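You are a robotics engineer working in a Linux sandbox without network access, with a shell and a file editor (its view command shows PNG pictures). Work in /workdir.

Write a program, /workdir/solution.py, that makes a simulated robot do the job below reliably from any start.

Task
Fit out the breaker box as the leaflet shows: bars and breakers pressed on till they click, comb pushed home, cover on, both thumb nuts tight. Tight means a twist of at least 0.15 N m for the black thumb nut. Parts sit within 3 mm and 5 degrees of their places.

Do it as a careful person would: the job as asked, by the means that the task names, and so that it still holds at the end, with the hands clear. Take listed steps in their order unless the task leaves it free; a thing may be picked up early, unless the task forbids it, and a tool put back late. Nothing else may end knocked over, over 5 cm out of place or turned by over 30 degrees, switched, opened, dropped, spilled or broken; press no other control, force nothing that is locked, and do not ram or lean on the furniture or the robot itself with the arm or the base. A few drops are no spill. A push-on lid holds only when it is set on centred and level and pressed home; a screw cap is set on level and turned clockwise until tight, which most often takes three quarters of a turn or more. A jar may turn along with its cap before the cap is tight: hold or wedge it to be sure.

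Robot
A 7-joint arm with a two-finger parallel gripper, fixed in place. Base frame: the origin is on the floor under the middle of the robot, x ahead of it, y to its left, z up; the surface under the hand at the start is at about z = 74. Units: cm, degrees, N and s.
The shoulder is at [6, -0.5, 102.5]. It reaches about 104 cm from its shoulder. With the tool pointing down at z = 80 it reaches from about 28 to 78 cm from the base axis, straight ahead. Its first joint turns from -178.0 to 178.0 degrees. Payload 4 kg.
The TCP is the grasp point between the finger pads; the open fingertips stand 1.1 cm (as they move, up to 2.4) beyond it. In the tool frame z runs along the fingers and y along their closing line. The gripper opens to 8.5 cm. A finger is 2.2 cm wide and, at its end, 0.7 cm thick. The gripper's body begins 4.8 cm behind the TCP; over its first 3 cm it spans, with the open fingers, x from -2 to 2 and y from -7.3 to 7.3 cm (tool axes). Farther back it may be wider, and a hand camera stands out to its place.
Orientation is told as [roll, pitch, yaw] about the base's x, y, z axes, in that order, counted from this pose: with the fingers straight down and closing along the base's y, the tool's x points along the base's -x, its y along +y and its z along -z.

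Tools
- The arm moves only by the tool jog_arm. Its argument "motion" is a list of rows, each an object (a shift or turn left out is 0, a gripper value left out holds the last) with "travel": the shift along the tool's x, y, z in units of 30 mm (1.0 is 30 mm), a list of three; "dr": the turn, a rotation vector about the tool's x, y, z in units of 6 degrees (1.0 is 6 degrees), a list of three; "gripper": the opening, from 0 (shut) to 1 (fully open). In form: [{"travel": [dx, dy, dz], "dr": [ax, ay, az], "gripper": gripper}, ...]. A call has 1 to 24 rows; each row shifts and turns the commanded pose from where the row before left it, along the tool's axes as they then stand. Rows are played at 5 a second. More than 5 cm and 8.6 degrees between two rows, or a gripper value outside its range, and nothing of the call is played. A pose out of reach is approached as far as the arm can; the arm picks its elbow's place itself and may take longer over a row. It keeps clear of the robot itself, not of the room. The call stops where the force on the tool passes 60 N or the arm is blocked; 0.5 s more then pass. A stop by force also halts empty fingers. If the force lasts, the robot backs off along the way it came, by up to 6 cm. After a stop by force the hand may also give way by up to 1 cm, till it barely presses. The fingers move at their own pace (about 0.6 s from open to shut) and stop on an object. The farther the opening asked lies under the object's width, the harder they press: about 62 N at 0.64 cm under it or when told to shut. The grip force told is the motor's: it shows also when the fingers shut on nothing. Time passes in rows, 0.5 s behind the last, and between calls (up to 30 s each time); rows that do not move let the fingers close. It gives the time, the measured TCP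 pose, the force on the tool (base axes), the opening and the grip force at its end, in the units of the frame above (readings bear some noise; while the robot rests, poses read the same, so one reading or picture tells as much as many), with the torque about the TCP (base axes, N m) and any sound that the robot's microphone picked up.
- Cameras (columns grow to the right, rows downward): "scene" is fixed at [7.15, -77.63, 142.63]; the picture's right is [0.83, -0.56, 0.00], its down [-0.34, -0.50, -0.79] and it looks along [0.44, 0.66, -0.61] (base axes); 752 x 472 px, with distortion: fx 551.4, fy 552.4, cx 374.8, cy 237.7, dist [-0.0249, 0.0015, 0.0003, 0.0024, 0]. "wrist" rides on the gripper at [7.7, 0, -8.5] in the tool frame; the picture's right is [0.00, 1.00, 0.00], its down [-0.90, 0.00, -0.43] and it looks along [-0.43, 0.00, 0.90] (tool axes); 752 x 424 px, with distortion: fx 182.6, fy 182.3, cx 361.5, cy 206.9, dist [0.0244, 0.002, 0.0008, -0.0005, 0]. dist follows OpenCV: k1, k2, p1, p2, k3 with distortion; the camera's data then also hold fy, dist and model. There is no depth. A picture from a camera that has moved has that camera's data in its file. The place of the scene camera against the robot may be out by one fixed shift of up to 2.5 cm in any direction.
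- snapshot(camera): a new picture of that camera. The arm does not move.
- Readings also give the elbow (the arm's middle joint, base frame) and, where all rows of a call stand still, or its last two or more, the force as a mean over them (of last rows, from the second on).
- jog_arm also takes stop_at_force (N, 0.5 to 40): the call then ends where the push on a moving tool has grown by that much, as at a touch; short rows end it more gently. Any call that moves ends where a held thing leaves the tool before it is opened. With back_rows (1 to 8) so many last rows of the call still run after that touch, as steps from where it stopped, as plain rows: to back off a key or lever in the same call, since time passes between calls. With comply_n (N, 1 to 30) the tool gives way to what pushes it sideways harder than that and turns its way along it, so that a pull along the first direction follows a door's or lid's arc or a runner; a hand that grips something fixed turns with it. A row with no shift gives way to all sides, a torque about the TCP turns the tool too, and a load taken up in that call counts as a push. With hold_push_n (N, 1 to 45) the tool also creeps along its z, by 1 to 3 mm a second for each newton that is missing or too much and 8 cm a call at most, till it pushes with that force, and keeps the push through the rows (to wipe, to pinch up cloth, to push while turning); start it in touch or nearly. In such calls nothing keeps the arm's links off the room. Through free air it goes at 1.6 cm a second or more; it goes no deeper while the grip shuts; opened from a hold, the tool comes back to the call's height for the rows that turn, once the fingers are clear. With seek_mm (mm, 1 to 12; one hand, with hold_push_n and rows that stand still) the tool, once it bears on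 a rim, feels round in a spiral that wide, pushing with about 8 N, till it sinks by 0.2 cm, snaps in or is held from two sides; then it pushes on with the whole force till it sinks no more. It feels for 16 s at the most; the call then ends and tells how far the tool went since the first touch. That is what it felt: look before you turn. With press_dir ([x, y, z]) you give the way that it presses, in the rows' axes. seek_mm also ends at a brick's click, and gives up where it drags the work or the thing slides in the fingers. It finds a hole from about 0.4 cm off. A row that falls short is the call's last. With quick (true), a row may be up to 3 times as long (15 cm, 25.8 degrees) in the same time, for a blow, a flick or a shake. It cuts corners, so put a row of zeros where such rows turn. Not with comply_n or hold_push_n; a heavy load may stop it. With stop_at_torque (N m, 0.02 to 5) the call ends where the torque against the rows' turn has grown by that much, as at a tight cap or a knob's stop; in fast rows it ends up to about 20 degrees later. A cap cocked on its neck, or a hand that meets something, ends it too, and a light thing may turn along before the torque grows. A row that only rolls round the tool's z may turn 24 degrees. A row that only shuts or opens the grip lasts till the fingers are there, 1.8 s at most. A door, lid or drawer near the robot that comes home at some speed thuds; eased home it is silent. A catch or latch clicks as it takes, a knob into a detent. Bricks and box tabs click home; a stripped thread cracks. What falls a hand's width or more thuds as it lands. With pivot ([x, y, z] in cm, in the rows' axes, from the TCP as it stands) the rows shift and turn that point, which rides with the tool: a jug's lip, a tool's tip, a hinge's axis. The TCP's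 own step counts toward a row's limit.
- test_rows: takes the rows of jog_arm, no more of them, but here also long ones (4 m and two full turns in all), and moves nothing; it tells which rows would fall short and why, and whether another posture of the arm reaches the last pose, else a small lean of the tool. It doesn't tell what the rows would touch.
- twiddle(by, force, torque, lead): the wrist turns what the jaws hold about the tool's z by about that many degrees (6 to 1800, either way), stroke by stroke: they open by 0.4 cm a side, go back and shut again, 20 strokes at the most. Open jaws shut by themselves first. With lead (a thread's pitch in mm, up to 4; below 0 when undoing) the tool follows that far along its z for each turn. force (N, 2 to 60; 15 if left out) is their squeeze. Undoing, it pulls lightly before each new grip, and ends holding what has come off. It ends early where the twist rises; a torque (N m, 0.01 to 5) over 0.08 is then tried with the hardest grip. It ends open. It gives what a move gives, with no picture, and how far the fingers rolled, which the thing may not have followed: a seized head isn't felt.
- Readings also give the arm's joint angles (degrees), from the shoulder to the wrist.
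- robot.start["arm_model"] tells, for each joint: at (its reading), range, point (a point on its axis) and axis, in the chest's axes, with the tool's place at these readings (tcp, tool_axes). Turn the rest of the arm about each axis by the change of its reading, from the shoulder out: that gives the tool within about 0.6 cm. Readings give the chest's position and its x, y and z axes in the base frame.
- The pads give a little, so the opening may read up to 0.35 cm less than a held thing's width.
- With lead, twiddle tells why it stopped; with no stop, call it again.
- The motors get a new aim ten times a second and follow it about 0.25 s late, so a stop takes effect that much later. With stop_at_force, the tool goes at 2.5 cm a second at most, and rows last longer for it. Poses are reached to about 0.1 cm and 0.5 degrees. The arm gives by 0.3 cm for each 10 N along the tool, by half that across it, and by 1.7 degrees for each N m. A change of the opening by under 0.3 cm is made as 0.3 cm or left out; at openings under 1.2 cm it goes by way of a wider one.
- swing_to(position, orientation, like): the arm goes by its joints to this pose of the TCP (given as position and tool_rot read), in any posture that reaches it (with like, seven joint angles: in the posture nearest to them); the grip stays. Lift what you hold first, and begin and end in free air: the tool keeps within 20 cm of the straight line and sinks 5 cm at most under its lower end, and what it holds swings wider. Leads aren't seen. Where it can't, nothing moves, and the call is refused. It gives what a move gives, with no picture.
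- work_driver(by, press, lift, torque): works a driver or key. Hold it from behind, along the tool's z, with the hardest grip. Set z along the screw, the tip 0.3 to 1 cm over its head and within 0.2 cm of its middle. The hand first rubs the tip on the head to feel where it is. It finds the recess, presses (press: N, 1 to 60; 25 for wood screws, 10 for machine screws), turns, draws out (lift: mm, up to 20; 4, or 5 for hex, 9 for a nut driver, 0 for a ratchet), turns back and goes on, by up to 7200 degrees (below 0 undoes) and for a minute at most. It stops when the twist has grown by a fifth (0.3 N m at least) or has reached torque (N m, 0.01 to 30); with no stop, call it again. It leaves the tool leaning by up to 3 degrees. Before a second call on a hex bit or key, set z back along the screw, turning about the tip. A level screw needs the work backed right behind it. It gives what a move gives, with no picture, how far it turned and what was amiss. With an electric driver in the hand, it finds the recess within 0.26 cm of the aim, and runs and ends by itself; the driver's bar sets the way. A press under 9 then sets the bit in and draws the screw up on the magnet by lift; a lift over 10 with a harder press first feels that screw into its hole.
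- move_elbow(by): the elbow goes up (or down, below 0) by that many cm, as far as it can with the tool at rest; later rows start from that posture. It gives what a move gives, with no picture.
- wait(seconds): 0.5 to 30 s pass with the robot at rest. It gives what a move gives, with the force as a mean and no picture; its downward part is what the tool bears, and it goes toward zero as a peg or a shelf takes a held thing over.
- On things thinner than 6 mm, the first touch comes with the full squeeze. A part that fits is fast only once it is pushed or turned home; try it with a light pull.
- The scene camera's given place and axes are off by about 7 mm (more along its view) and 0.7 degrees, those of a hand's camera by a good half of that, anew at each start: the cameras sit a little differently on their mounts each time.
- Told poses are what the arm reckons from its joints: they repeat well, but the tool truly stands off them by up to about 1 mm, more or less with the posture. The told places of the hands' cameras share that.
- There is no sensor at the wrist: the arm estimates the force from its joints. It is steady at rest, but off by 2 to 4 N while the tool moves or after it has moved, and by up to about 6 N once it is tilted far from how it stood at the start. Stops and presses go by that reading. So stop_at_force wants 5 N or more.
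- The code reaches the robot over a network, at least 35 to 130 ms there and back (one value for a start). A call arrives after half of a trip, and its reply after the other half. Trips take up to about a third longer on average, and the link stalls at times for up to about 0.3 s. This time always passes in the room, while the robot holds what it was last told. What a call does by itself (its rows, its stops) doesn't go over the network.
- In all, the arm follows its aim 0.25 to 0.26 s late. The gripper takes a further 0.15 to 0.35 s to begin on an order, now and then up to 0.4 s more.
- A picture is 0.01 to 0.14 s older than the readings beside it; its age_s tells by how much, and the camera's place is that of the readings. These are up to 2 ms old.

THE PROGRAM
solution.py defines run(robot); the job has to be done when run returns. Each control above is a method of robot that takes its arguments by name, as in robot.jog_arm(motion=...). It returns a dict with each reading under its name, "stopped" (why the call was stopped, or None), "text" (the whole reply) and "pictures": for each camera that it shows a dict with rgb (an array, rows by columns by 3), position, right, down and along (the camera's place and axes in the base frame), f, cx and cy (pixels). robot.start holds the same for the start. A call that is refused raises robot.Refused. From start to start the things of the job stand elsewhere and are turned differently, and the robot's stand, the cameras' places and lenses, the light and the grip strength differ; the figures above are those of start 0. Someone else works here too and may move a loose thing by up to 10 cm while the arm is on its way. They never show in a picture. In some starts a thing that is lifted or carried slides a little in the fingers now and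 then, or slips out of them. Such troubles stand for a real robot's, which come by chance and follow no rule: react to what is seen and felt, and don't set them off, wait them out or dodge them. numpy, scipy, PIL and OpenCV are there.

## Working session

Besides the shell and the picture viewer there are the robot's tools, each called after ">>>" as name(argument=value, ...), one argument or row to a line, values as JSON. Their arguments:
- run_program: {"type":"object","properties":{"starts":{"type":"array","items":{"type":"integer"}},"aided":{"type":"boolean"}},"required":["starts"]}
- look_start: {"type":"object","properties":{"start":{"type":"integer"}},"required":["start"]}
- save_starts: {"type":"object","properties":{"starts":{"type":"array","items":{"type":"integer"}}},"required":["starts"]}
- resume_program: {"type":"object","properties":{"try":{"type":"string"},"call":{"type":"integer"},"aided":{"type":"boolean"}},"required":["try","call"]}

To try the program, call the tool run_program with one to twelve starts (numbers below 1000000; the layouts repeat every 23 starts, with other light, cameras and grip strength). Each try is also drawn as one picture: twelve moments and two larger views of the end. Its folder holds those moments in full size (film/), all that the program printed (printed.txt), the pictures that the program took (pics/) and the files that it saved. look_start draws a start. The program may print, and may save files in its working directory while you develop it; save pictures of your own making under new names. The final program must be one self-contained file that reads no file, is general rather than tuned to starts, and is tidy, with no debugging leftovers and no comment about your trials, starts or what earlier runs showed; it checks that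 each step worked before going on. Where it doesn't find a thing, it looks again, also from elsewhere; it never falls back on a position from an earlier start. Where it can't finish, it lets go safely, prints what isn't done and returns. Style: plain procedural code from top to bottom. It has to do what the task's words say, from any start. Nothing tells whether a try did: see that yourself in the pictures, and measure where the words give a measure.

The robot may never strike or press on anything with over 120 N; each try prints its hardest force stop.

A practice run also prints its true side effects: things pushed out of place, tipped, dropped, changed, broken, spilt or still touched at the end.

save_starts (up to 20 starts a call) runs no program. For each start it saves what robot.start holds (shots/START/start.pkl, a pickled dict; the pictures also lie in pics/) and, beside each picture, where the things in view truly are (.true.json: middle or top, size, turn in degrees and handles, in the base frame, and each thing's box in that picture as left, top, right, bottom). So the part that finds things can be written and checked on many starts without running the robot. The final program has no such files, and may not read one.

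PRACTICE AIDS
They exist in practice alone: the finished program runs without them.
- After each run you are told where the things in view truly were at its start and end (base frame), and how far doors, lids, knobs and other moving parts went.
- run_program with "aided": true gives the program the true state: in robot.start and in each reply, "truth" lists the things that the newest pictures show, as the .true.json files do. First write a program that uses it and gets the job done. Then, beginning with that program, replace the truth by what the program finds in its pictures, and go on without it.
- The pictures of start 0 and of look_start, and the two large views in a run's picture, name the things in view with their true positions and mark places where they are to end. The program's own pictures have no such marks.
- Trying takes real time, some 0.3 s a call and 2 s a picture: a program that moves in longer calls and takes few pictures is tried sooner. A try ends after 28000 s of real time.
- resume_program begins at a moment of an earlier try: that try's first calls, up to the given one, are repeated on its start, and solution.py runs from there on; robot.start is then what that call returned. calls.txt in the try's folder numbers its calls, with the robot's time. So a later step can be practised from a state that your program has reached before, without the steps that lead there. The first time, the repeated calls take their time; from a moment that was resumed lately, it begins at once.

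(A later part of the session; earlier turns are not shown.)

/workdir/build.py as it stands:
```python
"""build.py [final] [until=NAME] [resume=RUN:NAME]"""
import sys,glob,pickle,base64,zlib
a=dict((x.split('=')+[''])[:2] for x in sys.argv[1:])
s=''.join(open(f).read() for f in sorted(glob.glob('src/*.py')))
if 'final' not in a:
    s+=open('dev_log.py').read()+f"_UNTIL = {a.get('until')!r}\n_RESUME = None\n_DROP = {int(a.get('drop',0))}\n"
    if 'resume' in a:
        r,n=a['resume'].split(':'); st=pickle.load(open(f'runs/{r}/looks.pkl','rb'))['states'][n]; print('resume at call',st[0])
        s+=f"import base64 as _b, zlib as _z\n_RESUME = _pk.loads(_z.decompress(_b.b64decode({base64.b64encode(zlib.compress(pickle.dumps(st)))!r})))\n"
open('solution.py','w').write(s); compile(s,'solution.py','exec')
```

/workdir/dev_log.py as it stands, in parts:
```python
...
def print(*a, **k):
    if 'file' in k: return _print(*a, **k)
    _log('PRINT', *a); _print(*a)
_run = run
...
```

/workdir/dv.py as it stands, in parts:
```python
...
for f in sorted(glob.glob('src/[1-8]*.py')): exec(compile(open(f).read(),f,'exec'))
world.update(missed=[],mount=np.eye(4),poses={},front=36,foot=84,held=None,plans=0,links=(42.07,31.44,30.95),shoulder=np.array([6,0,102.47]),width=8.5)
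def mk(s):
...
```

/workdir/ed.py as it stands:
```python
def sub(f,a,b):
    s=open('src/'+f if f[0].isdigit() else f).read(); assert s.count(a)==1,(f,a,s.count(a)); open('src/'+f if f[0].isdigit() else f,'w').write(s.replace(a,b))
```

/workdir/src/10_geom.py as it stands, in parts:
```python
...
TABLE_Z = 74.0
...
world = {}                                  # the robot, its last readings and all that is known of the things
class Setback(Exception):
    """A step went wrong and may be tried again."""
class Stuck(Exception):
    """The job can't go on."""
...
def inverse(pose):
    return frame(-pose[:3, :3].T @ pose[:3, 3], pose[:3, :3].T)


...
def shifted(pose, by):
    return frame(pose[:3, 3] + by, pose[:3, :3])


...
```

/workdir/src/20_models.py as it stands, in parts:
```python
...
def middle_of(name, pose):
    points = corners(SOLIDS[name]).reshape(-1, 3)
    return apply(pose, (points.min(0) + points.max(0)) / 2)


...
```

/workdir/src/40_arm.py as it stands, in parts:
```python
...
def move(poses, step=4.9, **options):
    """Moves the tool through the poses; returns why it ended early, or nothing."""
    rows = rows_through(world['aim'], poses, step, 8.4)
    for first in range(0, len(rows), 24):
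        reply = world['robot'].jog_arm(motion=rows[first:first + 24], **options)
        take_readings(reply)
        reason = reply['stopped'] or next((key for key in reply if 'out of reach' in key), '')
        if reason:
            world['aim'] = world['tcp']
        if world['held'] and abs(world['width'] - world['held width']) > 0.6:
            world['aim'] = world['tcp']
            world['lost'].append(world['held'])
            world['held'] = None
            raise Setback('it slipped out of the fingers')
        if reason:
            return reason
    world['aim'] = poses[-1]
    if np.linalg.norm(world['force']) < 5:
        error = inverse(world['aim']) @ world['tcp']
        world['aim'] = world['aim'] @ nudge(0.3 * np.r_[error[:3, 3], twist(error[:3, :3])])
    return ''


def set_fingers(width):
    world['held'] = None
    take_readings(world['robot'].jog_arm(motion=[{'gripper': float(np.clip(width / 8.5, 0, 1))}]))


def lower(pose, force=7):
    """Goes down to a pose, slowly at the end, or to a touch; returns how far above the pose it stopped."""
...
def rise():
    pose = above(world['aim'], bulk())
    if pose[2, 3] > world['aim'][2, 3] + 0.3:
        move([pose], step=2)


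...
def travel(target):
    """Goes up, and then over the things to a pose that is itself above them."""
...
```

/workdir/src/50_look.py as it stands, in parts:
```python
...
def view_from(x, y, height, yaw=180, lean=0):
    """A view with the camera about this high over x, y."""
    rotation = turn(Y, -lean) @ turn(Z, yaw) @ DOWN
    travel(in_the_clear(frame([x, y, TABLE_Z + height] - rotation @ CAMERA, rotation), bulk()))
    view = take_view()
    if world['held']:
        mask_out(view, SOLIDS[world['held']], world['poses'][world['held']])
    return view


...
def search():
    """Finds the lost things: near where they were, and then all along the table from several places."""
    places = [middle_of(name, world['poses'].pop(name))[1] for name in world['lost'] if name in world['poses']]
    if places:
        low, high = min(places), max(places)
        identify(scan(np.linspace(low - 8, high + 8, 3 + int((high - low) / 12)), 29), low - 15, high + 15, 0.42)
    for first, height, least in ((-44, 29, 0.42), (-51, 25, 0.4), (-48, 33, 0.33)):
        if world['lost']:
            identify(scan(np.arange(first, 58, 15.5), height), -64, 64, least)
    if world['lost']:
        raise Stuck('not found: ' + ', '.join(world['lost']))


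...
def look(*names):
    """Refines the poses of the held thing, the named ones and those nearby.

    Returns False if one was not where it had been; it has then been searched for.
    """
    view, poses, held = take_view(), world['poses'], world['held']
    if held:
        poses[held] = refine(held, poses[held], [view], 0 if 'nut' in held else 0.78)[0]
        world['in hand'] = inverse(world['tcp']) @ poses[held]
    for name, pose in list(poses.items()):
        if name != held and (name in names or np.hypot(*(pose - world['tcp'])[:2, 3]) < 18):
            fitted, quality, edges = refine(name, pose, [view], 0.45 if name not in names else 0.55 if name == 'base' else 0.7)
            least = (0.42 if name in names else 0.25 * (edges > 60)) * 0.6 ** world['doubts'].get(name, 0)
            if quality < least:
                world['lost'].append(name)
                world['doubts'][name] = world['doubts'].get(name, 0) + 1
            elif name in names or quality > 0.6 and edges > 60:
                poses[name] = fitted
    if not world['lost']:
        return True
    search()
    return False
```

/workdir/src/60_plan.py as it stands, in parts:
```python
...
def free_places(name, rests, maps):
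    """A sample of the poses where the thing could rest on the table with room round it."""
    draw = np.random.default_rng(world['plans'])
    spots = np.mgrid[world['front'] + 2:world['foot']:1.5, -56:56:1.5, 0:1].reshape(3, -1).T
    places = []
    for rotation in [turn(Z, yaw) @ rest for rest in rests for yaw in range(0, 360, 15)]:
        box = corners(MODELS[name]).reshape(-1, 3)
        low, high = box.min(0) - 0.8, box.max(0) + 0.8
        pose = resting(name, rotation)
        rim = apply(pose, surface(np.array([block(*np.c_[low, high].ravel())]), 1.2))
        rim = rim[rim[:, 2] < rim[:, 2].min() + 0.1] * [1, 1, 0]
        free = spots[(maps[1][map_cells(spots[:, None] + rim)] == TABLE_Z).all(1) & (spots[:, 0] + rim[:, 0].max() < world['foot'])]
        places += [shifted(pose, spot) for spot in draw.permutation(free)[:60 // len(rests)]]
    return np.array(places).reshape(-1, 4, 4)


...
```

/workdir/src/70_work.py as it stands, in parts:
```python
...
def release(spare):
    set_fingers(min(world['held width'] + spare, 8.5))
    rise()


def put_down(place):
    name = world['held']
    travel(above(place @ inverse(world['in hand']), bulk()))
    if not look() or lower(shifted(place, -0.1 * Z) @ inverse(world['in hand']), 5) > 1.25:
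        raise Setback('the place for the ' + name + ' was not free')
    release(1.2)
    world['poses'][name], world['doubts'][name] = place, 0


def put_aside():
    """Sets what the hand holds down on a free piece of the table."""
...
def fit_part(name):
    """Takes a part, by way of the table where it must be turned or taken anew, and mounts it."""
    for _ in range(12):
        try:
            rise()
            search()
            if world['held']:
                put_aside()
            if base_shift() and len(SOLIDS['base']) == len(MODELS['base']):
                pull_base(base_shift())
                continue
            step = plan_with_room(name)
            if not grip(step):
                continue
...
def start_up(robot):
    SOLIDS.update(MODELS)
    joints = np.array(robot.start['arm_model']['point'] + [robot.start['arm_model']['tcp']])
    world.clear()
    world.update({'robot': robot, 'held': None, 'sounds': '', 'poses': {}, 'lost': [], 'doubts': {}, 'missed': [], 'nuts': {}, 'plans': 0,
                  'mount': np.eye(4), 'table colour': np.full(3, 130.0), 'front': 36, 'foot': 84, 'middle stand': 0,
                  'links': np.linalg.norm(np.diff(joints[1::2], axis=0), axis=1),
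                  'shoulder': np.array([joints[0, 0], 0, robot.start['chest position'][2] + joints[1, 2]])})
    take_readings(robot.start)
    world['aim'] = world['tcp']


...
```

```bash
cd /workdir; export OMP_NUM_THREADS=1 OPENBLAS_NUM_THREADS=1; cp -r src src_0029; cat > e1.py <<'EOF'
from ed import sub
sub('40_arm.py', """            world['lost'].append(world['held'])
            world['held'] = None
            raise""", """            world['lost'].append(world['held'])
            set_fingers(world['held width'] + 0.7)
            raise""")
sub('50_look.py', """    \"\"\"Finds the lost things: near where they were, and then all along the table from several places.\"\"\"
    places = [middle_of(name, world['poses'].pop(name))[1] for name in world['lost'] if name in world['poses']]
    if places:
""", """    \"\"\"Finds the lost things: near where they were, and then all along the table from several places.

    One that doesn't show and isn't needed yet keeps its last place till its turn comes.
    \"\"\"
    last = {name: world['poses'].pop(name) for name in world['lost'] if name in world['poses']}
    if last:
        places = [middle_of(name, pose)[1] for name, pose in last.items()]
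""")
sub('50_look.py', """    if world['lost']:
        raise Stuck('not found: ' + ', '.join(world['lost']))
""", """    for name in [name for name in last if name in world['lost'] and name != world['part']]:
        world['poses'][name] = last[name]
        world['lost'].remove(name)
    if world['lost']:
        raise Stuck('not found: ' + ', '.join(world['lost']))
""")
sub('60_plan.py', """    places = []
    for rotation in""", """    for blocked in world['blocked']:
        spots = spots[np.hypot(*(spots - blocked)[:, :2].T) > 6]
    places = []
    for rotation in""")
sub('70_work.py', """    if not look() or lower(shifted(place, -0.1 * Z) @ inverse(world['in hand']), 5) > 1.25:
        raise Setback('the place for the ' + name + ' was not free')
""", """    if not look():
        raise Setback('a thing has moved')
    if lower(shifted(place, -0.1 * Z) @ inverse(world['in hand']), 5) > 1.25:
        world['blocked'].append(middle_of(name, place))
        raise Setback('the place for the ' + name + ' was not free')
""")
sub('70_work.py', """    for _ in range(12):
        try:
            rise()
""", """    world['part'] = name
    for _ in range(12):
        try:
            rise()
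""")
sub('70_work.py', """'missed': [], 'nuts': {}, 'plans': 0,""", """'missed': [], 'nuts': {}, 'plans': 0,
                  'blocked': [], 'part': None,""")
sub('70_work.py', """    rise()
    if world['held']:
        put_aside()
    travel(in""", """    world['lost'].clear()
    if world['held']:
        try:
            rise()
            put_aside()
        except (Stuck, Setback):
            move([shifted(world['aim'], (TABLE_Z + 1.5 - world['aim'][2, 3]) * Z)], stop_at_force=6)
            release(0.7)
    travel(in""")
sub('50_look.py', """            if quality < least:""", """            if quality < least:""")
EOF
python e1.py; sed -i 's/world.update(missed=\[\],/world.update(missed=[],blocked=[],part=None,/' dv.py; sed -i "s/_log('PRINT', \*a); _print(\*a)/_log('PRINT', *a)\n    if not str(a[0]).startswith('Trying'): _print(*a)/" dev_log.py; python build.py; timeout 500 python fake.py 24; tail -3 /tmp/fk/log.txt; grep -c "=====" /tmp/fk/log.txt; grep PRINT /tmp/fk/log.txt
```

```text
 460   489 lower 0.00 F 0 0 0 xy 0.00 0.00
 463   491 twiddle {'by': 1080, 'lead': 1, 'torque': 0.3} rose to the torque asked for None None [60.831542327255306, 0.7493901847166482, 82.74116174728803] [0.0, 0.0, -179.29420295280298] [0, 0, 0]
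 466   494 END real 179 cpu 179
12
```

>>> run_program(
  starts=[46,47,48,49,50,52,53,57,60,62,63,66],
  aided=true,
)

```text
start 46: the program ran to its end; ended at 1378 s after 585 calls; force stops 0; side effects: none; picture: runs/032_start46/film.png
truly, at the start (base frame, cm): breaker box base middle [57.6, -17.8, 77.8], turned -94.0 degrees; orange comb busbar middle [49.7, 29.7, 74.8], turned -12.0 degrees; breaker box cover middle [58.5, -45.0, 76.7], turned -90.0 degrees; red main switch middle [62.0, 2.4, 77.5], turned -86.0 degrees; earth leakage unit middle [61.7, 9.8, 77.5], turned -82.0 degrees; white breaker middle [49.8, 12.1, 77.5], turned -96.0 degrees; grey breaker middle [54.5, -3.2, 77.5], turned -84.0 degrees; grey breaker middle [51.7, 22.1, 77.5], turned -92.0 degrees; black breaker middle [50.9, 5.8, 77.5], turned -90.0 degrees; blue neutral bar middle [62.5, 33.3, 74.7], turned 179.0 degrees; green earth bar middle [60.8, 22.9, 74.7], turned -112.0 degrees; black thumb nut middle [45.4, -26.1, 74.7], turned 73.0 degrees; black thumb nut middle [47.2, -33.2, 74.7], turned 113.0 degrees
truly, at the end (base frame, cm): breaker box base middle [57.6, -17.8, 77.8], turned -94.0 degrees; breaker box cover middle [57.6, -17.7, 78.5], turned -94.0 degrees; red main switch middle [58.0, -12.2, 78.3], turned -94.0 degrees; earth leakage unit middle [57.7, -15.9, 78.3], turned -94.0 degrees; white breaker middle [57.6, -18.7, 78.3], turned -94.0 degrees; grey breaker middle [57.3, -22.4, 78.3], turned -94.0 degrees; grey breaker middle [57.4, -20.5, 78.3], turned -94.0 degrees; black breaker middle [57.2, -24.2, 78.3], turned -94.0 degrees; black thumb nut middle [63.4, -27.9, 80.5], turned -60.0 degrees; black thumb nut middle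 [51.9, -7.7, 80.5], turned -160.0 degrees; leaflet middle [77.4, -14.0, 87.3], turned -90.0 degrees

start 47: the program ran to its end; ended at 1198 s after 502 calls; force stops 0; side effects: none; picture: runs/032_start47/film.png
truly, at the start (base frame, cm): breaker box base middle [68.5, -9.0, 77.8], turned -90.0 degrees; orange comb busbar middle [75.0, 29.0, 74.8], turned -93.0 degrees; breaker box cover middle [65.2, -45.8, 76.7], turned 100.0 degrees; red main switch middle [71.9, 8.6, 77.5], turned -94.0 degrees; earth leakage unit middle [73.5, 15.0, 77.5], turned -90.0 degrees; white breaker middle [60.7, 17.4, 77.5], turned -93.0 degrees; grey breaker middle [60.2, 7.7, 77.5], turned -80.0 degrees; grey breaker middle [63.0, 23.8, 77.5], turned -118.0 degrees; black breaker middle [62.2, 12.7, 77.5], turned -89.0 degrees; blue neutral bar middle [56.3, -1.4, 74.7], turned 68.0 degrees; green earth bar middle [68.6, 36.5, 74.7], turned -147.0 degrees; black thumb nut middle [56.0, -11.3, 74.7], turned 175.0 degrees; black thumb nut middle [67.5, -24.9, 74.7], turned 18.0 degrees
truly, at the end (base frame, cm): breaker box base middle [67.4, -9.0, 77.8], turned -90.0 degrees; breaker box cover middle [67.3, -9.0, 78.5], turned -90.0 degrees; red main switch middle [67.4, -3.4, 78.3], turned -90.0 degrees; earth leakage unit middle [67.4, -7.1, 78.3], turned -90.0 degrees; white breaker middle [67.4, -9.9, 78.3], turned -90.0 degrees; grey breaker middle [67.4, -11.7, 78.3], turned -90.0 degrees; grey breaker middle [67.4, -13.6, 78.3], turned -90.0 degrees; black breaker middle [67.4, -15.4, 78.3], turned -90.0 degrees; black thumb nut middle [73.7, -18.7, 80.5], turned 60.0 degrees; black thumb nut middle [61.0, 0.7, 80.5], turned 103.0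 degrees; leaflet middle [87.4, -9.0, 87.3], turned -90.0 degrees

start 48: the program ran to its end; ended at 1144 s after 465 calls; force stops 0; side effects: none; picture: runs/032_start48/film.png
truly, at the start (base frame, cm): breaker box base middle [53.5, 1.0, 77.8], turned -90.0 degrees; orange comb busbar middle [58.2, 36.5, 74.8], turned -86.0 degrees; breaker box cover middle [51.4, -38.7, 76.7], turned -86.0 degrees; red main switch middle [57.1, 17.2, 77.5], turned -88.0 degrees; earth leakage unit middle [57.1, 24.6, 77.5], turned -85.0 degrees; white breaker middle [44.8, 29.5, 77.5], turned -91.0 degrees; grey breaker middle [45.9, 16.9, 77.5], turned -93.0 degrees; grey breaker middle [47.1, 34.3, 77.5], turned -72.0 degrees; black breaker middle [45.7, 22.7, 77.5], turned -89.0 degrees; blue neutral bar middle [46.0, 44.1, 74.7], turned -108.0 degrees; green earth bar middle [54.8, 48.7, 74.7], turned 16.0 degrees; black thumb nut middle [44.3, -16.4, 74.7], turned 40.0 degrees; black thumb nut middle [39.0, -0.1, 74.7], turned 177.0 degrees; leaflet middle [72.4, 1.0, 87.3], turned -90.0 degrees
truly, at the end (base frame, cm): breaker box base middle [53.5, 1.0, 77.8], turned -90.0 degrees; breaker box cover middle [53.4, 1.0, 78.5], turned -91.0 degrees; red main switch middle [53.5, 6.5, 78.3], turned -90.0 degrees; earth leakage unit middle [53.5, 2.8, 78.3], turned -90.0 degrees; white breaker middle [53.4, 0.0, 78.3], turned -91.0 degrees; grey breaker middle [53.4, -3.7, 78.3], turned -90.0 degrees; grey breaker middle [53.4, -1.8, 78.3], turned -90.0 degrees; black breaker middle [53.4, -5.5, 78.3], turned -90.0 degrees; black thumb nut middle [47.1, 10.7, 80.5], turned 128.0 degrees; black thumb nut middle [59.8, -8.8, 80.5],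 turned -78.0 degrees; leaflet middle [72.4, 1.0, 87.3], turned -90.0 degrees

start 49: the program ran to its end; ended at 1203 s after 508 calls; force stops 0; side effects: none; picture: runs/032_start49/film.png
truly, at the start (base frame, cm): breaker box base middle [62.6, -10.0, 77.8], turned -91.0 degrees; orange comb busbar middle [67.4, 39.4, 74.8], turned -106.0 degrees; breaker box cover middle [62.1, -42.1, 76.7], turned -92.0 degrees; red main switch middle [67.5, 9.4, 77.5], turned -76.0 degrees; earth leakage unit middle [67.7, 22.9, 75.8], turned -117.0 degrees; white breaker middle [55.8, 19.9, 77.5], turned -90.0 degrees; grey breaker middle [56.9, 6.2, 77.5], turned -77.0 degrees; grey breaker middle [54.1, 27.7, 77.5], turned -88.0 degrees; black breaker middle [55.5, 11.9, 77.5], turned -100.0 degrees; blue neutral bar middle [60.1, 35.3, 74.7], turned 81.0 degrees; green earth bar middle [57.2, 43.9, 74.7], turned 98.0 degrees; black thumb nut middle [50.6, -5.3, 74.7], turned 37.0 degrees; black thumb nut middle [67.9, -27.8, 74.7], turned -87.0 degrees; leaflet middle [82.4, -9.0, 87.3], turned -90.0 degrees
truly, at the end (base frame, cm): breaker box base middle [62.6, -10.0, 77.8], turned -91.0 degrees; breaker box cover middle [62.5, -10.0, 78.5], turned -91.0 degrees; red main switch middle [62.7, -4.5, 78.3], turned -91.0 degrees; earth leakage unit middle [62.6, -8.2, 78.3], turned -91.0 degrees; white breaker middle [62.6, -11.0, 78.3], turned -91.0 degrees; grey breaker middle [62.5, -14.7, 78.3], turned -91.0 degrees; grey breaker middle [62.5, -12.8, 78.3], turned -91.0 degrees; black breaker middle [62.5, -16.5, 78.3], turned -91.0 degrees; black thumb nut middle [68.8, -19.8, 80.5], turned -86.0 degrees; black thumb nut middle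 [56.3, -0.2, 80.5], turned -3.0 degrees; leaflet middle [82.4, -9.0, 87.3], turned -90.0 degrees

start 50: the program ran to its end; ended at 1071 s after 430 calls; force stops 0; side effects: none; picture: runs/032_start50/film.png
truly, at the start (base frame, cm): breaker box base middle [67.2, -8.4, 77.8], turned -89.0 degrees; orange comb busbar middle [72.1, 30.3, 74.8], turned 90.0 degrees; breaker box cover middle [65.8, -45.7, 76.7], turned 81.0 degrees; red main switch middle [72.1, 8.7, 77.5], turned -98.0 degrees; earth leakage unit middle [72.3, 14.7, 77.5], turned -86.0 degrees; white breaker middle [59.6, 18.2, 77.5], turned -78.0 degrees; grey breaker middle [60.2, 7.1, 77.5], turned -84.0 degrees; grey breaker middle [60.6, 23.8, 77.5], turned -83.0 degrees; black breaker middle [61.6, 11.8, 77.5], turned -95.0 degrees; blue neutral bar middle [58.0, 37.5, 74.7], turned -161.0 degrees; green earth bar middle [63.8, 34.3, 75.1], turned -100.0 degrees; black thumb nut middle [64.2, -28.5, 74.7], turned -118.0 degrees; black thumb nut middle [69.7, -27.0, 74.7], turned -118.0 degrees
truly, at the end (base frame, cm): breaker box base middle [67.2, -8.4, 77.8], turned -89.0 degrees; breaker box cover middle [67.2, -8.3, 78.5], turned -89.0 degrees; red main switch middle [67.1, -2.9, 78.3], turned -89.0 degrees; earth leakage unit middle [67.2, -6.6, 78.3], turned -89.0 degrees; white breaker middle [67.2, -9.4, 78.3], turned -89.0 degrees; grey breaker middle [67.3, -13.1, 78.3], turned -89.0 degrees; grey breaker middle [67.3, -11.2, 78.3], turned -89.0 degrees; black breaker middle [67.3, -14.9, 78.3], turned -89.0 degrees; black thumb nut middle [73.8, -18.0, 80.5], turned -13.0 degrees; black thumb nut middle [60.6, 1.2, 80.5], turned -27.0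 degrees; leaflet middle [87.7, -10.0, 87.3], turned -90.0 degrees

start 52: the program ran to its end; ended at 1143 s after 472 calls; force stops 0; side effects: none; picture: runs/032_start52/film.png
truly, at the start (base frame, cm): breaker box base middle [56.8, 0.0, 77.8], turned -87.0 degrees; orange comb busbar middle [62.7, 33.4, 74.8], turned -85.0 degrees; breaker box cover middle [58.5, -30.0, 76.7], turned -90.0 degrees; red main switch middle [62.9, 17.9, 77.5], turned -100.0 degrees; earth leakage unit middle [62.5, 23.9, 77.5], turned -89.0 degrees; white breaker middle [49.2, 29.7, 77.5], turned -87.0 degrees; grey breaker middle [51.1, 18.4, 77.5], turned -80.0 degrees; grey breaker middle [53.6, 36.3, 77.5], turned -102.0 degrees; black breaker middle [52.0, 22.5, 77.5], turned -90.0 degrees; blue neutral bar middle [45.9, 24.4, 74.7], turned -91.0 degrees; green earth bar middle [49.5, 43.2, 74.7], turned 30.0 degrees; black thumb nut middle [44.9, -7.2, 74.7], turned -18.0 degrees; black thumb nut middle [47.0, -20.7, 74.7], turned 28.0 degrees
truly, at the end (base frame, cm): breaker box base middle [56.8, 0.0, 77.8], turned -87.0 degrees; breaker box cover middle [56.8, 0.0, 78.5], turned -87.0 degrees; red main switch middle [56.5, 5.5, 78.3], turned -87.0 degrees; earth leakage unit middle [56.7, 1.8, 78.3], turned -87.0 degrees; white breaker middle [56.8, -1.0, 78.3], turned -87.0 degrees; grey breaker middle [57.0, -4.7, 78.3], turned -87.0 degrees; grey breaker middle [56.9, -2.8, 78.3], turned -87.0 degrees; black breaker middle [57.1, -6.5, 78.3], turned -87.0 degrees; black thumb nut middle [63.7, -9.4, 80.5], turned -122.0 degrees; black thumb nut middle [49.9, 9.3, 80.5], turned 117.0 degrees; leaflet middle [78.1, 0.4, 87.3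], turned -89.0 degrees

start 53: the program ran to its end; ended at 1221 s after 529 calls; force stops 0; side effects: none; picture: runs/032_start53/film.png
truly, at the start (base frame, cm): breaker box base middle [60.5, 0.9, 77.8], turned 81.0 degrees; orange comb busbar middle [67.7, 34.4, 74.8], turned -97.0 degrees; breaker box cover middle [63.5, -30.0, 76.7], turned -90.0 degrees; red main switch middle [68.4, 18.1, 77.5], turned -87.0 degrees; earth leakage unit middle [68.5, 25.0, 77.5], turned -90.0 degrees; white breaker middle [55.0, 28.3, 77.5], turned -83.0 degrees; grey breaker middle [57.1, 18.1, 77.5], turned -75.0 degrees; grey breaker middle [59.3, 33.9, 77.5], turned -71.0 degrees; black breaker middle [55.8, 23.7, 77.5], turned -81.0 degrees; blue neutral bar middle [62.0, 50.6, 74.7], turned 114.0 degrees; green earth bar middle [61.0, 41.3, 74.7], turned 167.0 degrees; black thumb nut middle [51.2, -14.8, 74.7], turned -114.0 degrees; black thumb nut middle [68.2, -15.6, 74.7], turned -85.0 degrees
truly, at the end (base frame, cm): breaker box base middle [60.5, 0.9, 77.8], turned 81.0 degrees; breaker box cover middle [60.6, 0.8, 78.5], turned 81.0 degrees; red main switch middle [59.6, -4.6, 78.3], turned 81.0 degrees; earth leakage unit middle [60.2, -1.0, 78.3], turned 81.0 degrees; white breaker middle [60.6, 1.8, 78.3], turned 81.0 degrees; grey breaker middle [61.2, 5.5, 78.3], turned 82.0 degrees; grey breaker middle [60.9, 3.7, 78.3], turned 81.0 degrees; black breaker middle [61.5, 7.3, 78.3], turned 81.0 degrees; black thumb nut middle [65.3, -9.7, 80.5], turned 148.0 degrees; black thumb nut middle [55.7, 11.5, 80.5], turned 180.0 degrees; leaflet middle [82.4, 1.0, 87.3], turned -90.0 degrees; leaflet middle [82.6, -44.0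, 87.3], turned 90.0 degrees

start 57: the program ran to its end; ended at 1286 s after 547 calls; force stops 0; side effects: none; picture: runs/032_start57/film.png
truly, at the start (base frame, cm): breaker box base middle [68.3, 0.4, 77.8], turned -90.0 degrees; orange comb busbar middle [71.1, 40.5, 74.8], turned 96.0 degrees; breaker box cover middle [68.5, -30.0, 76.7], turned -90.0 degrees; red main switch middle [72.5, 17.1, 75.8], turned -130.0 degrees; earth leakage unit middle [71.6, 28.1, 75.8], turned 134.0 degrees; white breaker middle [61.8, 27.3, 77.5], turned -80.0 degrees; grey breaker middle [61.8, 17.4, 77.5], turned -99.0 degrees; grey breaker middle [59.9, 34.9, 77.5], turned -100.0 degrees; black breaker middle [62.0, 22.5, 77.5], turned -90.0 degrees; blue neutral bar middle [58.6, 47.8, 74.7], turned 113.0 degrees; green earth bar middle [65.4, 44.3, 75.1], turned -83.0 degrees; black thumb nut middle [57.4, -24.2, 74.7], turned -2.0 degrees; black thumb nut middle [55.7, -4.2, 74.7], turned -167.0 degrees
truly, at the end (base frame, cm): breaker box base middle [68.3, 0.4, 77.8], turned -90.0 degrees; breaker box cover middle [68.3, 0.5, 78.5], turned -90.0 degrees; red main switch middle [68.3, 6.0, 78.3], turned -90.0 degrees; earth leakage unit middle [68.3, 2.3, 78.3], turned -90.0 degrees; white breaker middle [68.3, -0.5, 78.3], turned -90.0 degrees; grey breaker middle [68.3, -4.2, 78.3], turned -90.0 degrees; grey breaker middle [68.3, -2.4, 78.3], turned -89.0 degrees; black breaker middle [68.3, -6.1, 78.3], turned -90.0 degrees; black thumb nut middle [61.8, 10.1, 80.5], turned 82.0 degrees; black thumb nut middle [74.7, -9.2, 80.5], turned 78.0 degrees; leaflet middle [88.7, 2.2, 87.3], turned -90.0 degrees

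start 60: the program ran to its end; ended at 1187 s after 505 calls; force stops 0; side effects: none; picture: runs/032_start60/film.png
truly, at the start (base frame, cm): breaker box base middle [68.5, -4.0, 77.8], turned -90.0 degrees; orange comb busbar middle [72.2, 30.1, 74.8], turned 84.0 degrees; breaker box cover middle [68.5, -35.0, 76.7], turned -90.0 degrees; red main switch middle [72.0, 15.1, 77.5], turned -97.0 degrees; earth leakage unit middle [68.6, 45.8, 75.8], turned 179.0 degrees; white breaker middle [64.0, 23.8, 77.5], turned -78.0 degrees; grey breaker middle [62.2, 13.5, 77.5], turned -94.0 degrees; grey breaker middle [62.0, 28.5, 77.5], turned -90.0 degrees; black breaker middle [61.0, 18.0, 77.5], turned -88.0 degrees; blue neutral bar middle [56.6, 5.0, 74.7], turned 37.0 degrees; green earth bar middle [65.7, 34.6, 74.7], turned -52.0 degrees; black thumb nut middle [56.8, -31.5, 74.7], turned -109.0 degrees; black thumb nut middle [56.3, -16.1, 74.7], turned -35.0 degrees
truly, at the end (base frame, cm): breaker box base middle [68.5, -4.0, 77.8], turned -90.0 degrees; breaker box cover middle [68.5, -3.9, 78.5], turned -90.0 degrees; red main switch middle [68.5, 1.6, 78.3], turned -90.0 degrees; earth leakage unit middle [68.5, -2.1, 78.3], turned -90.0 degrees; white breaker middle [68.5, -4.9, 78.3], turned -90.0 degrees; grey breaker middle [68.5, -8.6, 78.3], turned -90.0 degrees; grey breaker middle [68.5, -6.8, 78.3], turned -90.0 degrees; black breaker middle [68.5, -10.5, 78.3], turned -90.0 degrees; black thumb nut middle [74.9, -13.7, 80.5], turned -18.0 degrees; black thumb nut middle [62.1, 5.7, 80.5], turned 67.0 degrees; leaflet middle [88.0, -3.1, 87.3], turned -90.0 degrees

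start 62: the program ran to its end; ended at 1173 s after 503 calls; force stops 0; side effects: none; picture: runs/032_start62/film.png
truly, at the start (base frame, cm): breaker box base middle [68.5, -9.0, 77.8], turned -90.0 degrees; orange comb busbar middle [71.9, 28.5, 74.8], turned 104.0 degrees; breaker box cover middle [66.3, -40.4, 76.7], turned -78.0 degrees; red main switch middle [71.6, 11.5, 77.5], turned -92.0 degrees; earth leakage unit middle [63.1, 36.0, 75.8], turned -149.0 degrees; white breaker middle [66.3, 19.2, 77.5], turned -89.0 degrees; grey breaker middle [67.4, 5.7, 77.5], turned -90.0 degrees; grey breaker middle [62.0, 23.5, 77.5], turned -90.0 degrees; black breaker middle [60.1, 9.8, 77.5], turned -96.0 degrees; blue neutral bar middle [67.6, 41.4, 74.7], turned 16.0 degrees; green earth bar middle [57.9, 17.4, 74.7], turned -97.0 degrees; black thumb nut middle [61.3, -24.4, 74.7], turned 116.0 degrees; black thumb nut middle [71.4, -23.5, 74.7], turned 124.0 degrees
truly, at the end (base frame, cm): breaker box base middle [67.6, -8.9, 77.8], turned -90.0 degrees; breaker box cover middle [67.6, -8.9, 78.5], turned -90.0 degrees; red main switch middle [67.7, -3.4, 78.3], turned -90.0 degrees; earth leakage unit middle [67.7, -7.1, 78.3], turned -90.0 degrees; white breaker middle [67.6, -9.9, 78.3], turned -90.0 degrees; grey breaker middle [67.6, -13.6, 78.3], turned -90.0 degrees; grey breaker middle [67.6, -11.7, 78.3], turned -90.0 degrees; black breaker middle [67.6, -15.4, 78.3], turned -90.0 degrees; black thumb nut middle [74.0, -18.6, 80.5], turned -137.0 degrees; black thumb nut middle [61.3, 0.8, 80.5], turned -145.0 degrees; leaflet middle [87.4, -9.0, 87.3], turned -90.0 degrees

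start 63: the program ran to its end; ended at 1170 s after 503 calls; force stops 0; side effects: none; picture: runs/032_start63/film.png
truly, at the start (base frame, cm): breaker box base middle [58.2, -5.6, 77.8], turned -90.0 degrees; orange comb busbar middle [62.6, 35.8, 74.8], turned -105.0 degrees; breaker box cover middle [58.5, -35.0, 76.7], turned -90.0 degrees; red main switch middle [53.2, 45.6, 75.8], turned 84.0 degrees; earth leakage unit middle [60.9, 17.2, 75.8], turned 140.0 degrees; white breaker middle [51.8, 22.1, 77.5], turned -77.0 degrees; grey breaker middle [51.0, 12.0, 77.5], turned -73.0 degrees; grey breaker middle [53.6, 29.5, 77.5], turned -103.0 degrees; black breaker middle [50.5, 16.8, 77.5], turned -84.0 degrees; blue neutral bar middle [47.1, 35.9, 74.7], turned -100.0 degrees; green earth bar middle [52.7, 36.1, 75.1], turned -117.0 degrees; black thumb nut middle [46.7, -26.6, 74.7], turned -25.0 degrees; black thumb nut middle [47.3, -13.5, 74.7], turned 180.0 degrees
truly, at the end (base frame, cm): breaker box base middle [58.2, -5.6, 77.8], turned -90.0 degrees; breaker box cover middle [58.2, -5.6, 78.5], turned -90.0 degrees; red main switch middle [58.2, 0.0, 78.3], turned -90.0 degrees; earth leakage unit middle [58.2, -3.7, 78.3], turned -90.0 degrees; white breaker middle [58.2, -6.5, 78.3], turned -90.0 degrees; grey breaker middle [58.2, -10.2, 78.3], turned -90.0 degrees; grey breaker middle [58.2, -8.3, 78.3], turned -90.0 degrees; black breaker middle [58.2, -12.0, 78.3], turned -90.0 degrees; black thumb nut middle [64.6, -15.3, 80.5], turned 77.0 degrees; black thumb nut middle [51.8, 4.2, 80.5], turned 61.0 degrees; leaflet middle [77.4, -4.0, 87.3], turned -90.0 degrees

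start 66: the program ran to its end; ended at 439 s after 260 calls; force stops 0; side effects: none; picture: runs/032_start66/film.png
truly, at the start (base frame, cm): breaker box base middle [73.5, -14.0, 77.8], turned -90.0 degrees; orange comb busbar middle [65.5, 25.0, 74.8], turned 7.0 degrees; breaker box cover middle [70.8, -47.4, 76.7], turned 95.0 degrees; red main switch middle [77.0, 2.4, 77.5], turned -93.0 degrees; earth leakage unit middle [77.0, 11.2, 77.5], turned -116.0 degrees; white breaker middle [66.0, 12.9, 77.5], turned -101.0 degrees; grey breaker middle [66.8, 2.0, 77.5], turned -95.0 degrees; grey breaker middle [64.9, 18.1, 77.5], turned -75.0 degrees; black breaker middle [65.1, 6.2, 77.5], turned -95.0 degrees; blue neutral bar middle [66.6, 32.7, 74.7], turned 100.0 degrees; green earth bar middle [74.2, 21.7, 74.7], turned 95.0 degrees; black thumb nut middle [69.6, -29.6, 74.7], turned 101.0 degrees; black thumb nut middle [62.1, -27.9, 74.7], turned 97.0 degrees
truly, at the end (base frame, cm): breaker box base middle [66.0, -13.9, 77.8], turned -90.0 degrees; orange comb busbar middle [65.5, 25.0, 74.8], turned 7.0 degrees; breaker box cover middle [70.8, -47.4, 76.7], turned 95.0 degrees; red main switch middle [66.0, -8.3, 78.3], turned -90.0 degrees; earth leakage unit middle [79.4, 4.7, 75.8], turned -27.0 degrees; white breaker middle [66.0, 12.9, 77.5], turned -101.0 degrees; grey breaker middle [66.8, 2.0, 77.5], turned -95.0 degrees; grey breaker middle [64.9, 18.1, 77.5], turned -75.0 degrees; black breaker middle [65.1, 6.2, 77.5], turned -95.0 degrees; blue neutral bar middle [72.2, -9.4, 76.3], turned -90.0 degrees; green earth bar middle [72.2, -17.4, 76.3], turned -90.0 degrees; black thumb nut middle [69.6, -29.6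, 74.7], turned 101.0 degrees; black thumb nut middle [62.1, -27.9, 74.7], turned 97.0 degrees; leaflet middle [92.6, 31.0, 87.3], turned 90.0 degrees; leaflet middle [92.5, -14.0, 87.3], turned -90.0 degrees
Stopped: no way to take the earth leakage unit
Not done: earth leakage unit, white breaker, first grey breaker, second grey breaker, black breaker, comb, cover, first nut, second nut
```

```bash
cd /workdir; for f in runs/032_*/log.txt; do echo "## ${f:9:7} $(grep -c GRIP $f) grips, snaps $(grep -c 'heard.*snap' $f), $(tail -1 $f)"; awk '/survey/{s=1} s&&/PRINT|STOP|pop|thud|crack|SEARCH|unwind| find |fallen|seek/' $f | cut -c1-150; done
```

```text
## start46 21 grips, snaps 8,  585  1378 END real 4974 cpu 162
  73   127 STOP stopped in row 10: the held thing left the tool; the commanded pose is now the measured one [] [60.28, 34.46, 87.46] [62.6, 60.1, 22.4
  73   127 heard thud F [0.5, -1.0, 0.8]
  74   128 PRINT Trying again: it slipped out of the fingers
  74   128 SEARCH ['blue bar']
  83   137 find blue bar q0.87 59.6 26.6 74.7 up 0 1 -0 yaw 5
 244   428 SEARCH ['first grey breaker']
 253   440 find first grey breaker q0.74 51.7 22.0 77.6 up 0 0 1 yaw -92
 347   586 STOP stopped in row 5: the held thing left the tool; the commanded pose is now the measured one [] [54.62, -3.61, 89.71] [-19.7, 34.9, -24.
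 348   588 PRINT Trying again: it slipped out of the fingers
 348   588 SEARCH ['second grey breaker']
 357   597 find second grey breaker q0.63 56.7 -4.0 77.6 up -0 0 1 yaw -98
 357   597 fallen second grey breaker q0.64 56.7 -4.0 77.6 up -0.0 0.0 1.0
 423   733 STOP stopped in row 8: the held thing left the tool; the commanded pose is now the measured one [] [54.82, 3.89, 86.53] [14.2, 35.5, 15.5, 
 424   735 PRINT Trying again: it slipped out of the fingers
 424   735 SEARCH ['comb']
 433   743 find comb q0.72 55.5 10.8 74.8 up 0 0 1 yaw -44
## start47 17 grips, snaps 8,  502  1198 END real 4368 cpu 109
## start48 15 grips, snaps 8,  465  1144 END real 4277 cpu 167
 140   235 SEARCH ['main switch']
 149   247 find main switch q0.81 55.2 19.6 77.5 up -0 -0 1 yaw -87
## start49 17 grips, snaps 8,  508  1203 END real 4442 cpu 102
## start50 13 grips, snaps 8,  430  1071 END real 4284 cpu 99
## start52 16 grips, snaps 8,  472  1143 END real 4211 cpu 121
## start53 17 grips, snaps 8,  529  1221 END real 4679 cpu 92
 261   412 PRINT Trying again: the white breaker did not click
## start57 21 grips, snaps 8,  547  1286 END real 4637 cpu 126
 339   568 STOP stopped in row 5: the held thing left the tool; the commanded pose is now the measured one [] [62.06, 22.21, 88.61] [14.9, 48.3, -14.4
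 340   569 PRINT Trying again: it slipped out of the fingers
 340   569 SEARCH ['black breaker']
 349   578 find black breaker q0.88 62.1 17.0 74.9 up -1 0 0 yaw -71
## start60 17 grips, snaps 8,  505  1187 END real 4327 cpu 111
## start62 17 grips, snaps 8,  503  1173 END real 4361 cpu 111
## start63 17 grips, snaps 8,  503  1170 END real 4592 cpu 98
 208   343 heard thud F [-2.1, -1.7, -1.5]
 210   348 STOP stopped in row 1: the held thing left the tool; the commanded pose is now the measured one [] [62.09, 21.34, 90.11] [28.8, 68.3, -39.8
 211   350 PRINT Trying again: it slipped out of the fingers
 211   350 SEARCH ['earth leakage unit']
 220   359 find earth leakage unit q0.86 62.8 20.5 77.5 up -0 -0 1 yaw 119
## start66 11 grips, snaps 3,  260   439 END real 1301 cpu 49
 249   422 STOP stopped in row 5: the held thing left the tool; the commanded pose is now the measured one [] [74.3, 4.05, 88.76] [1.5, 62.2, -6.7, 32
 250   424 PRINT Trying again: it slipped out of the fingers
 250   424 SEARCH ['earth leakage unit']
 259   431 find earth leakage unit q0.88 79.5 4.7 75.8 up 1 -0 0 yaw -157
 259   431 PRINT Stopped: no way to take the earth leakage unit
 259   431 PRINT Not done: earth leakage unit, white breaker, first grey breaker, second grey breaker, black breaker, comb, cover, first nut, second n
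```

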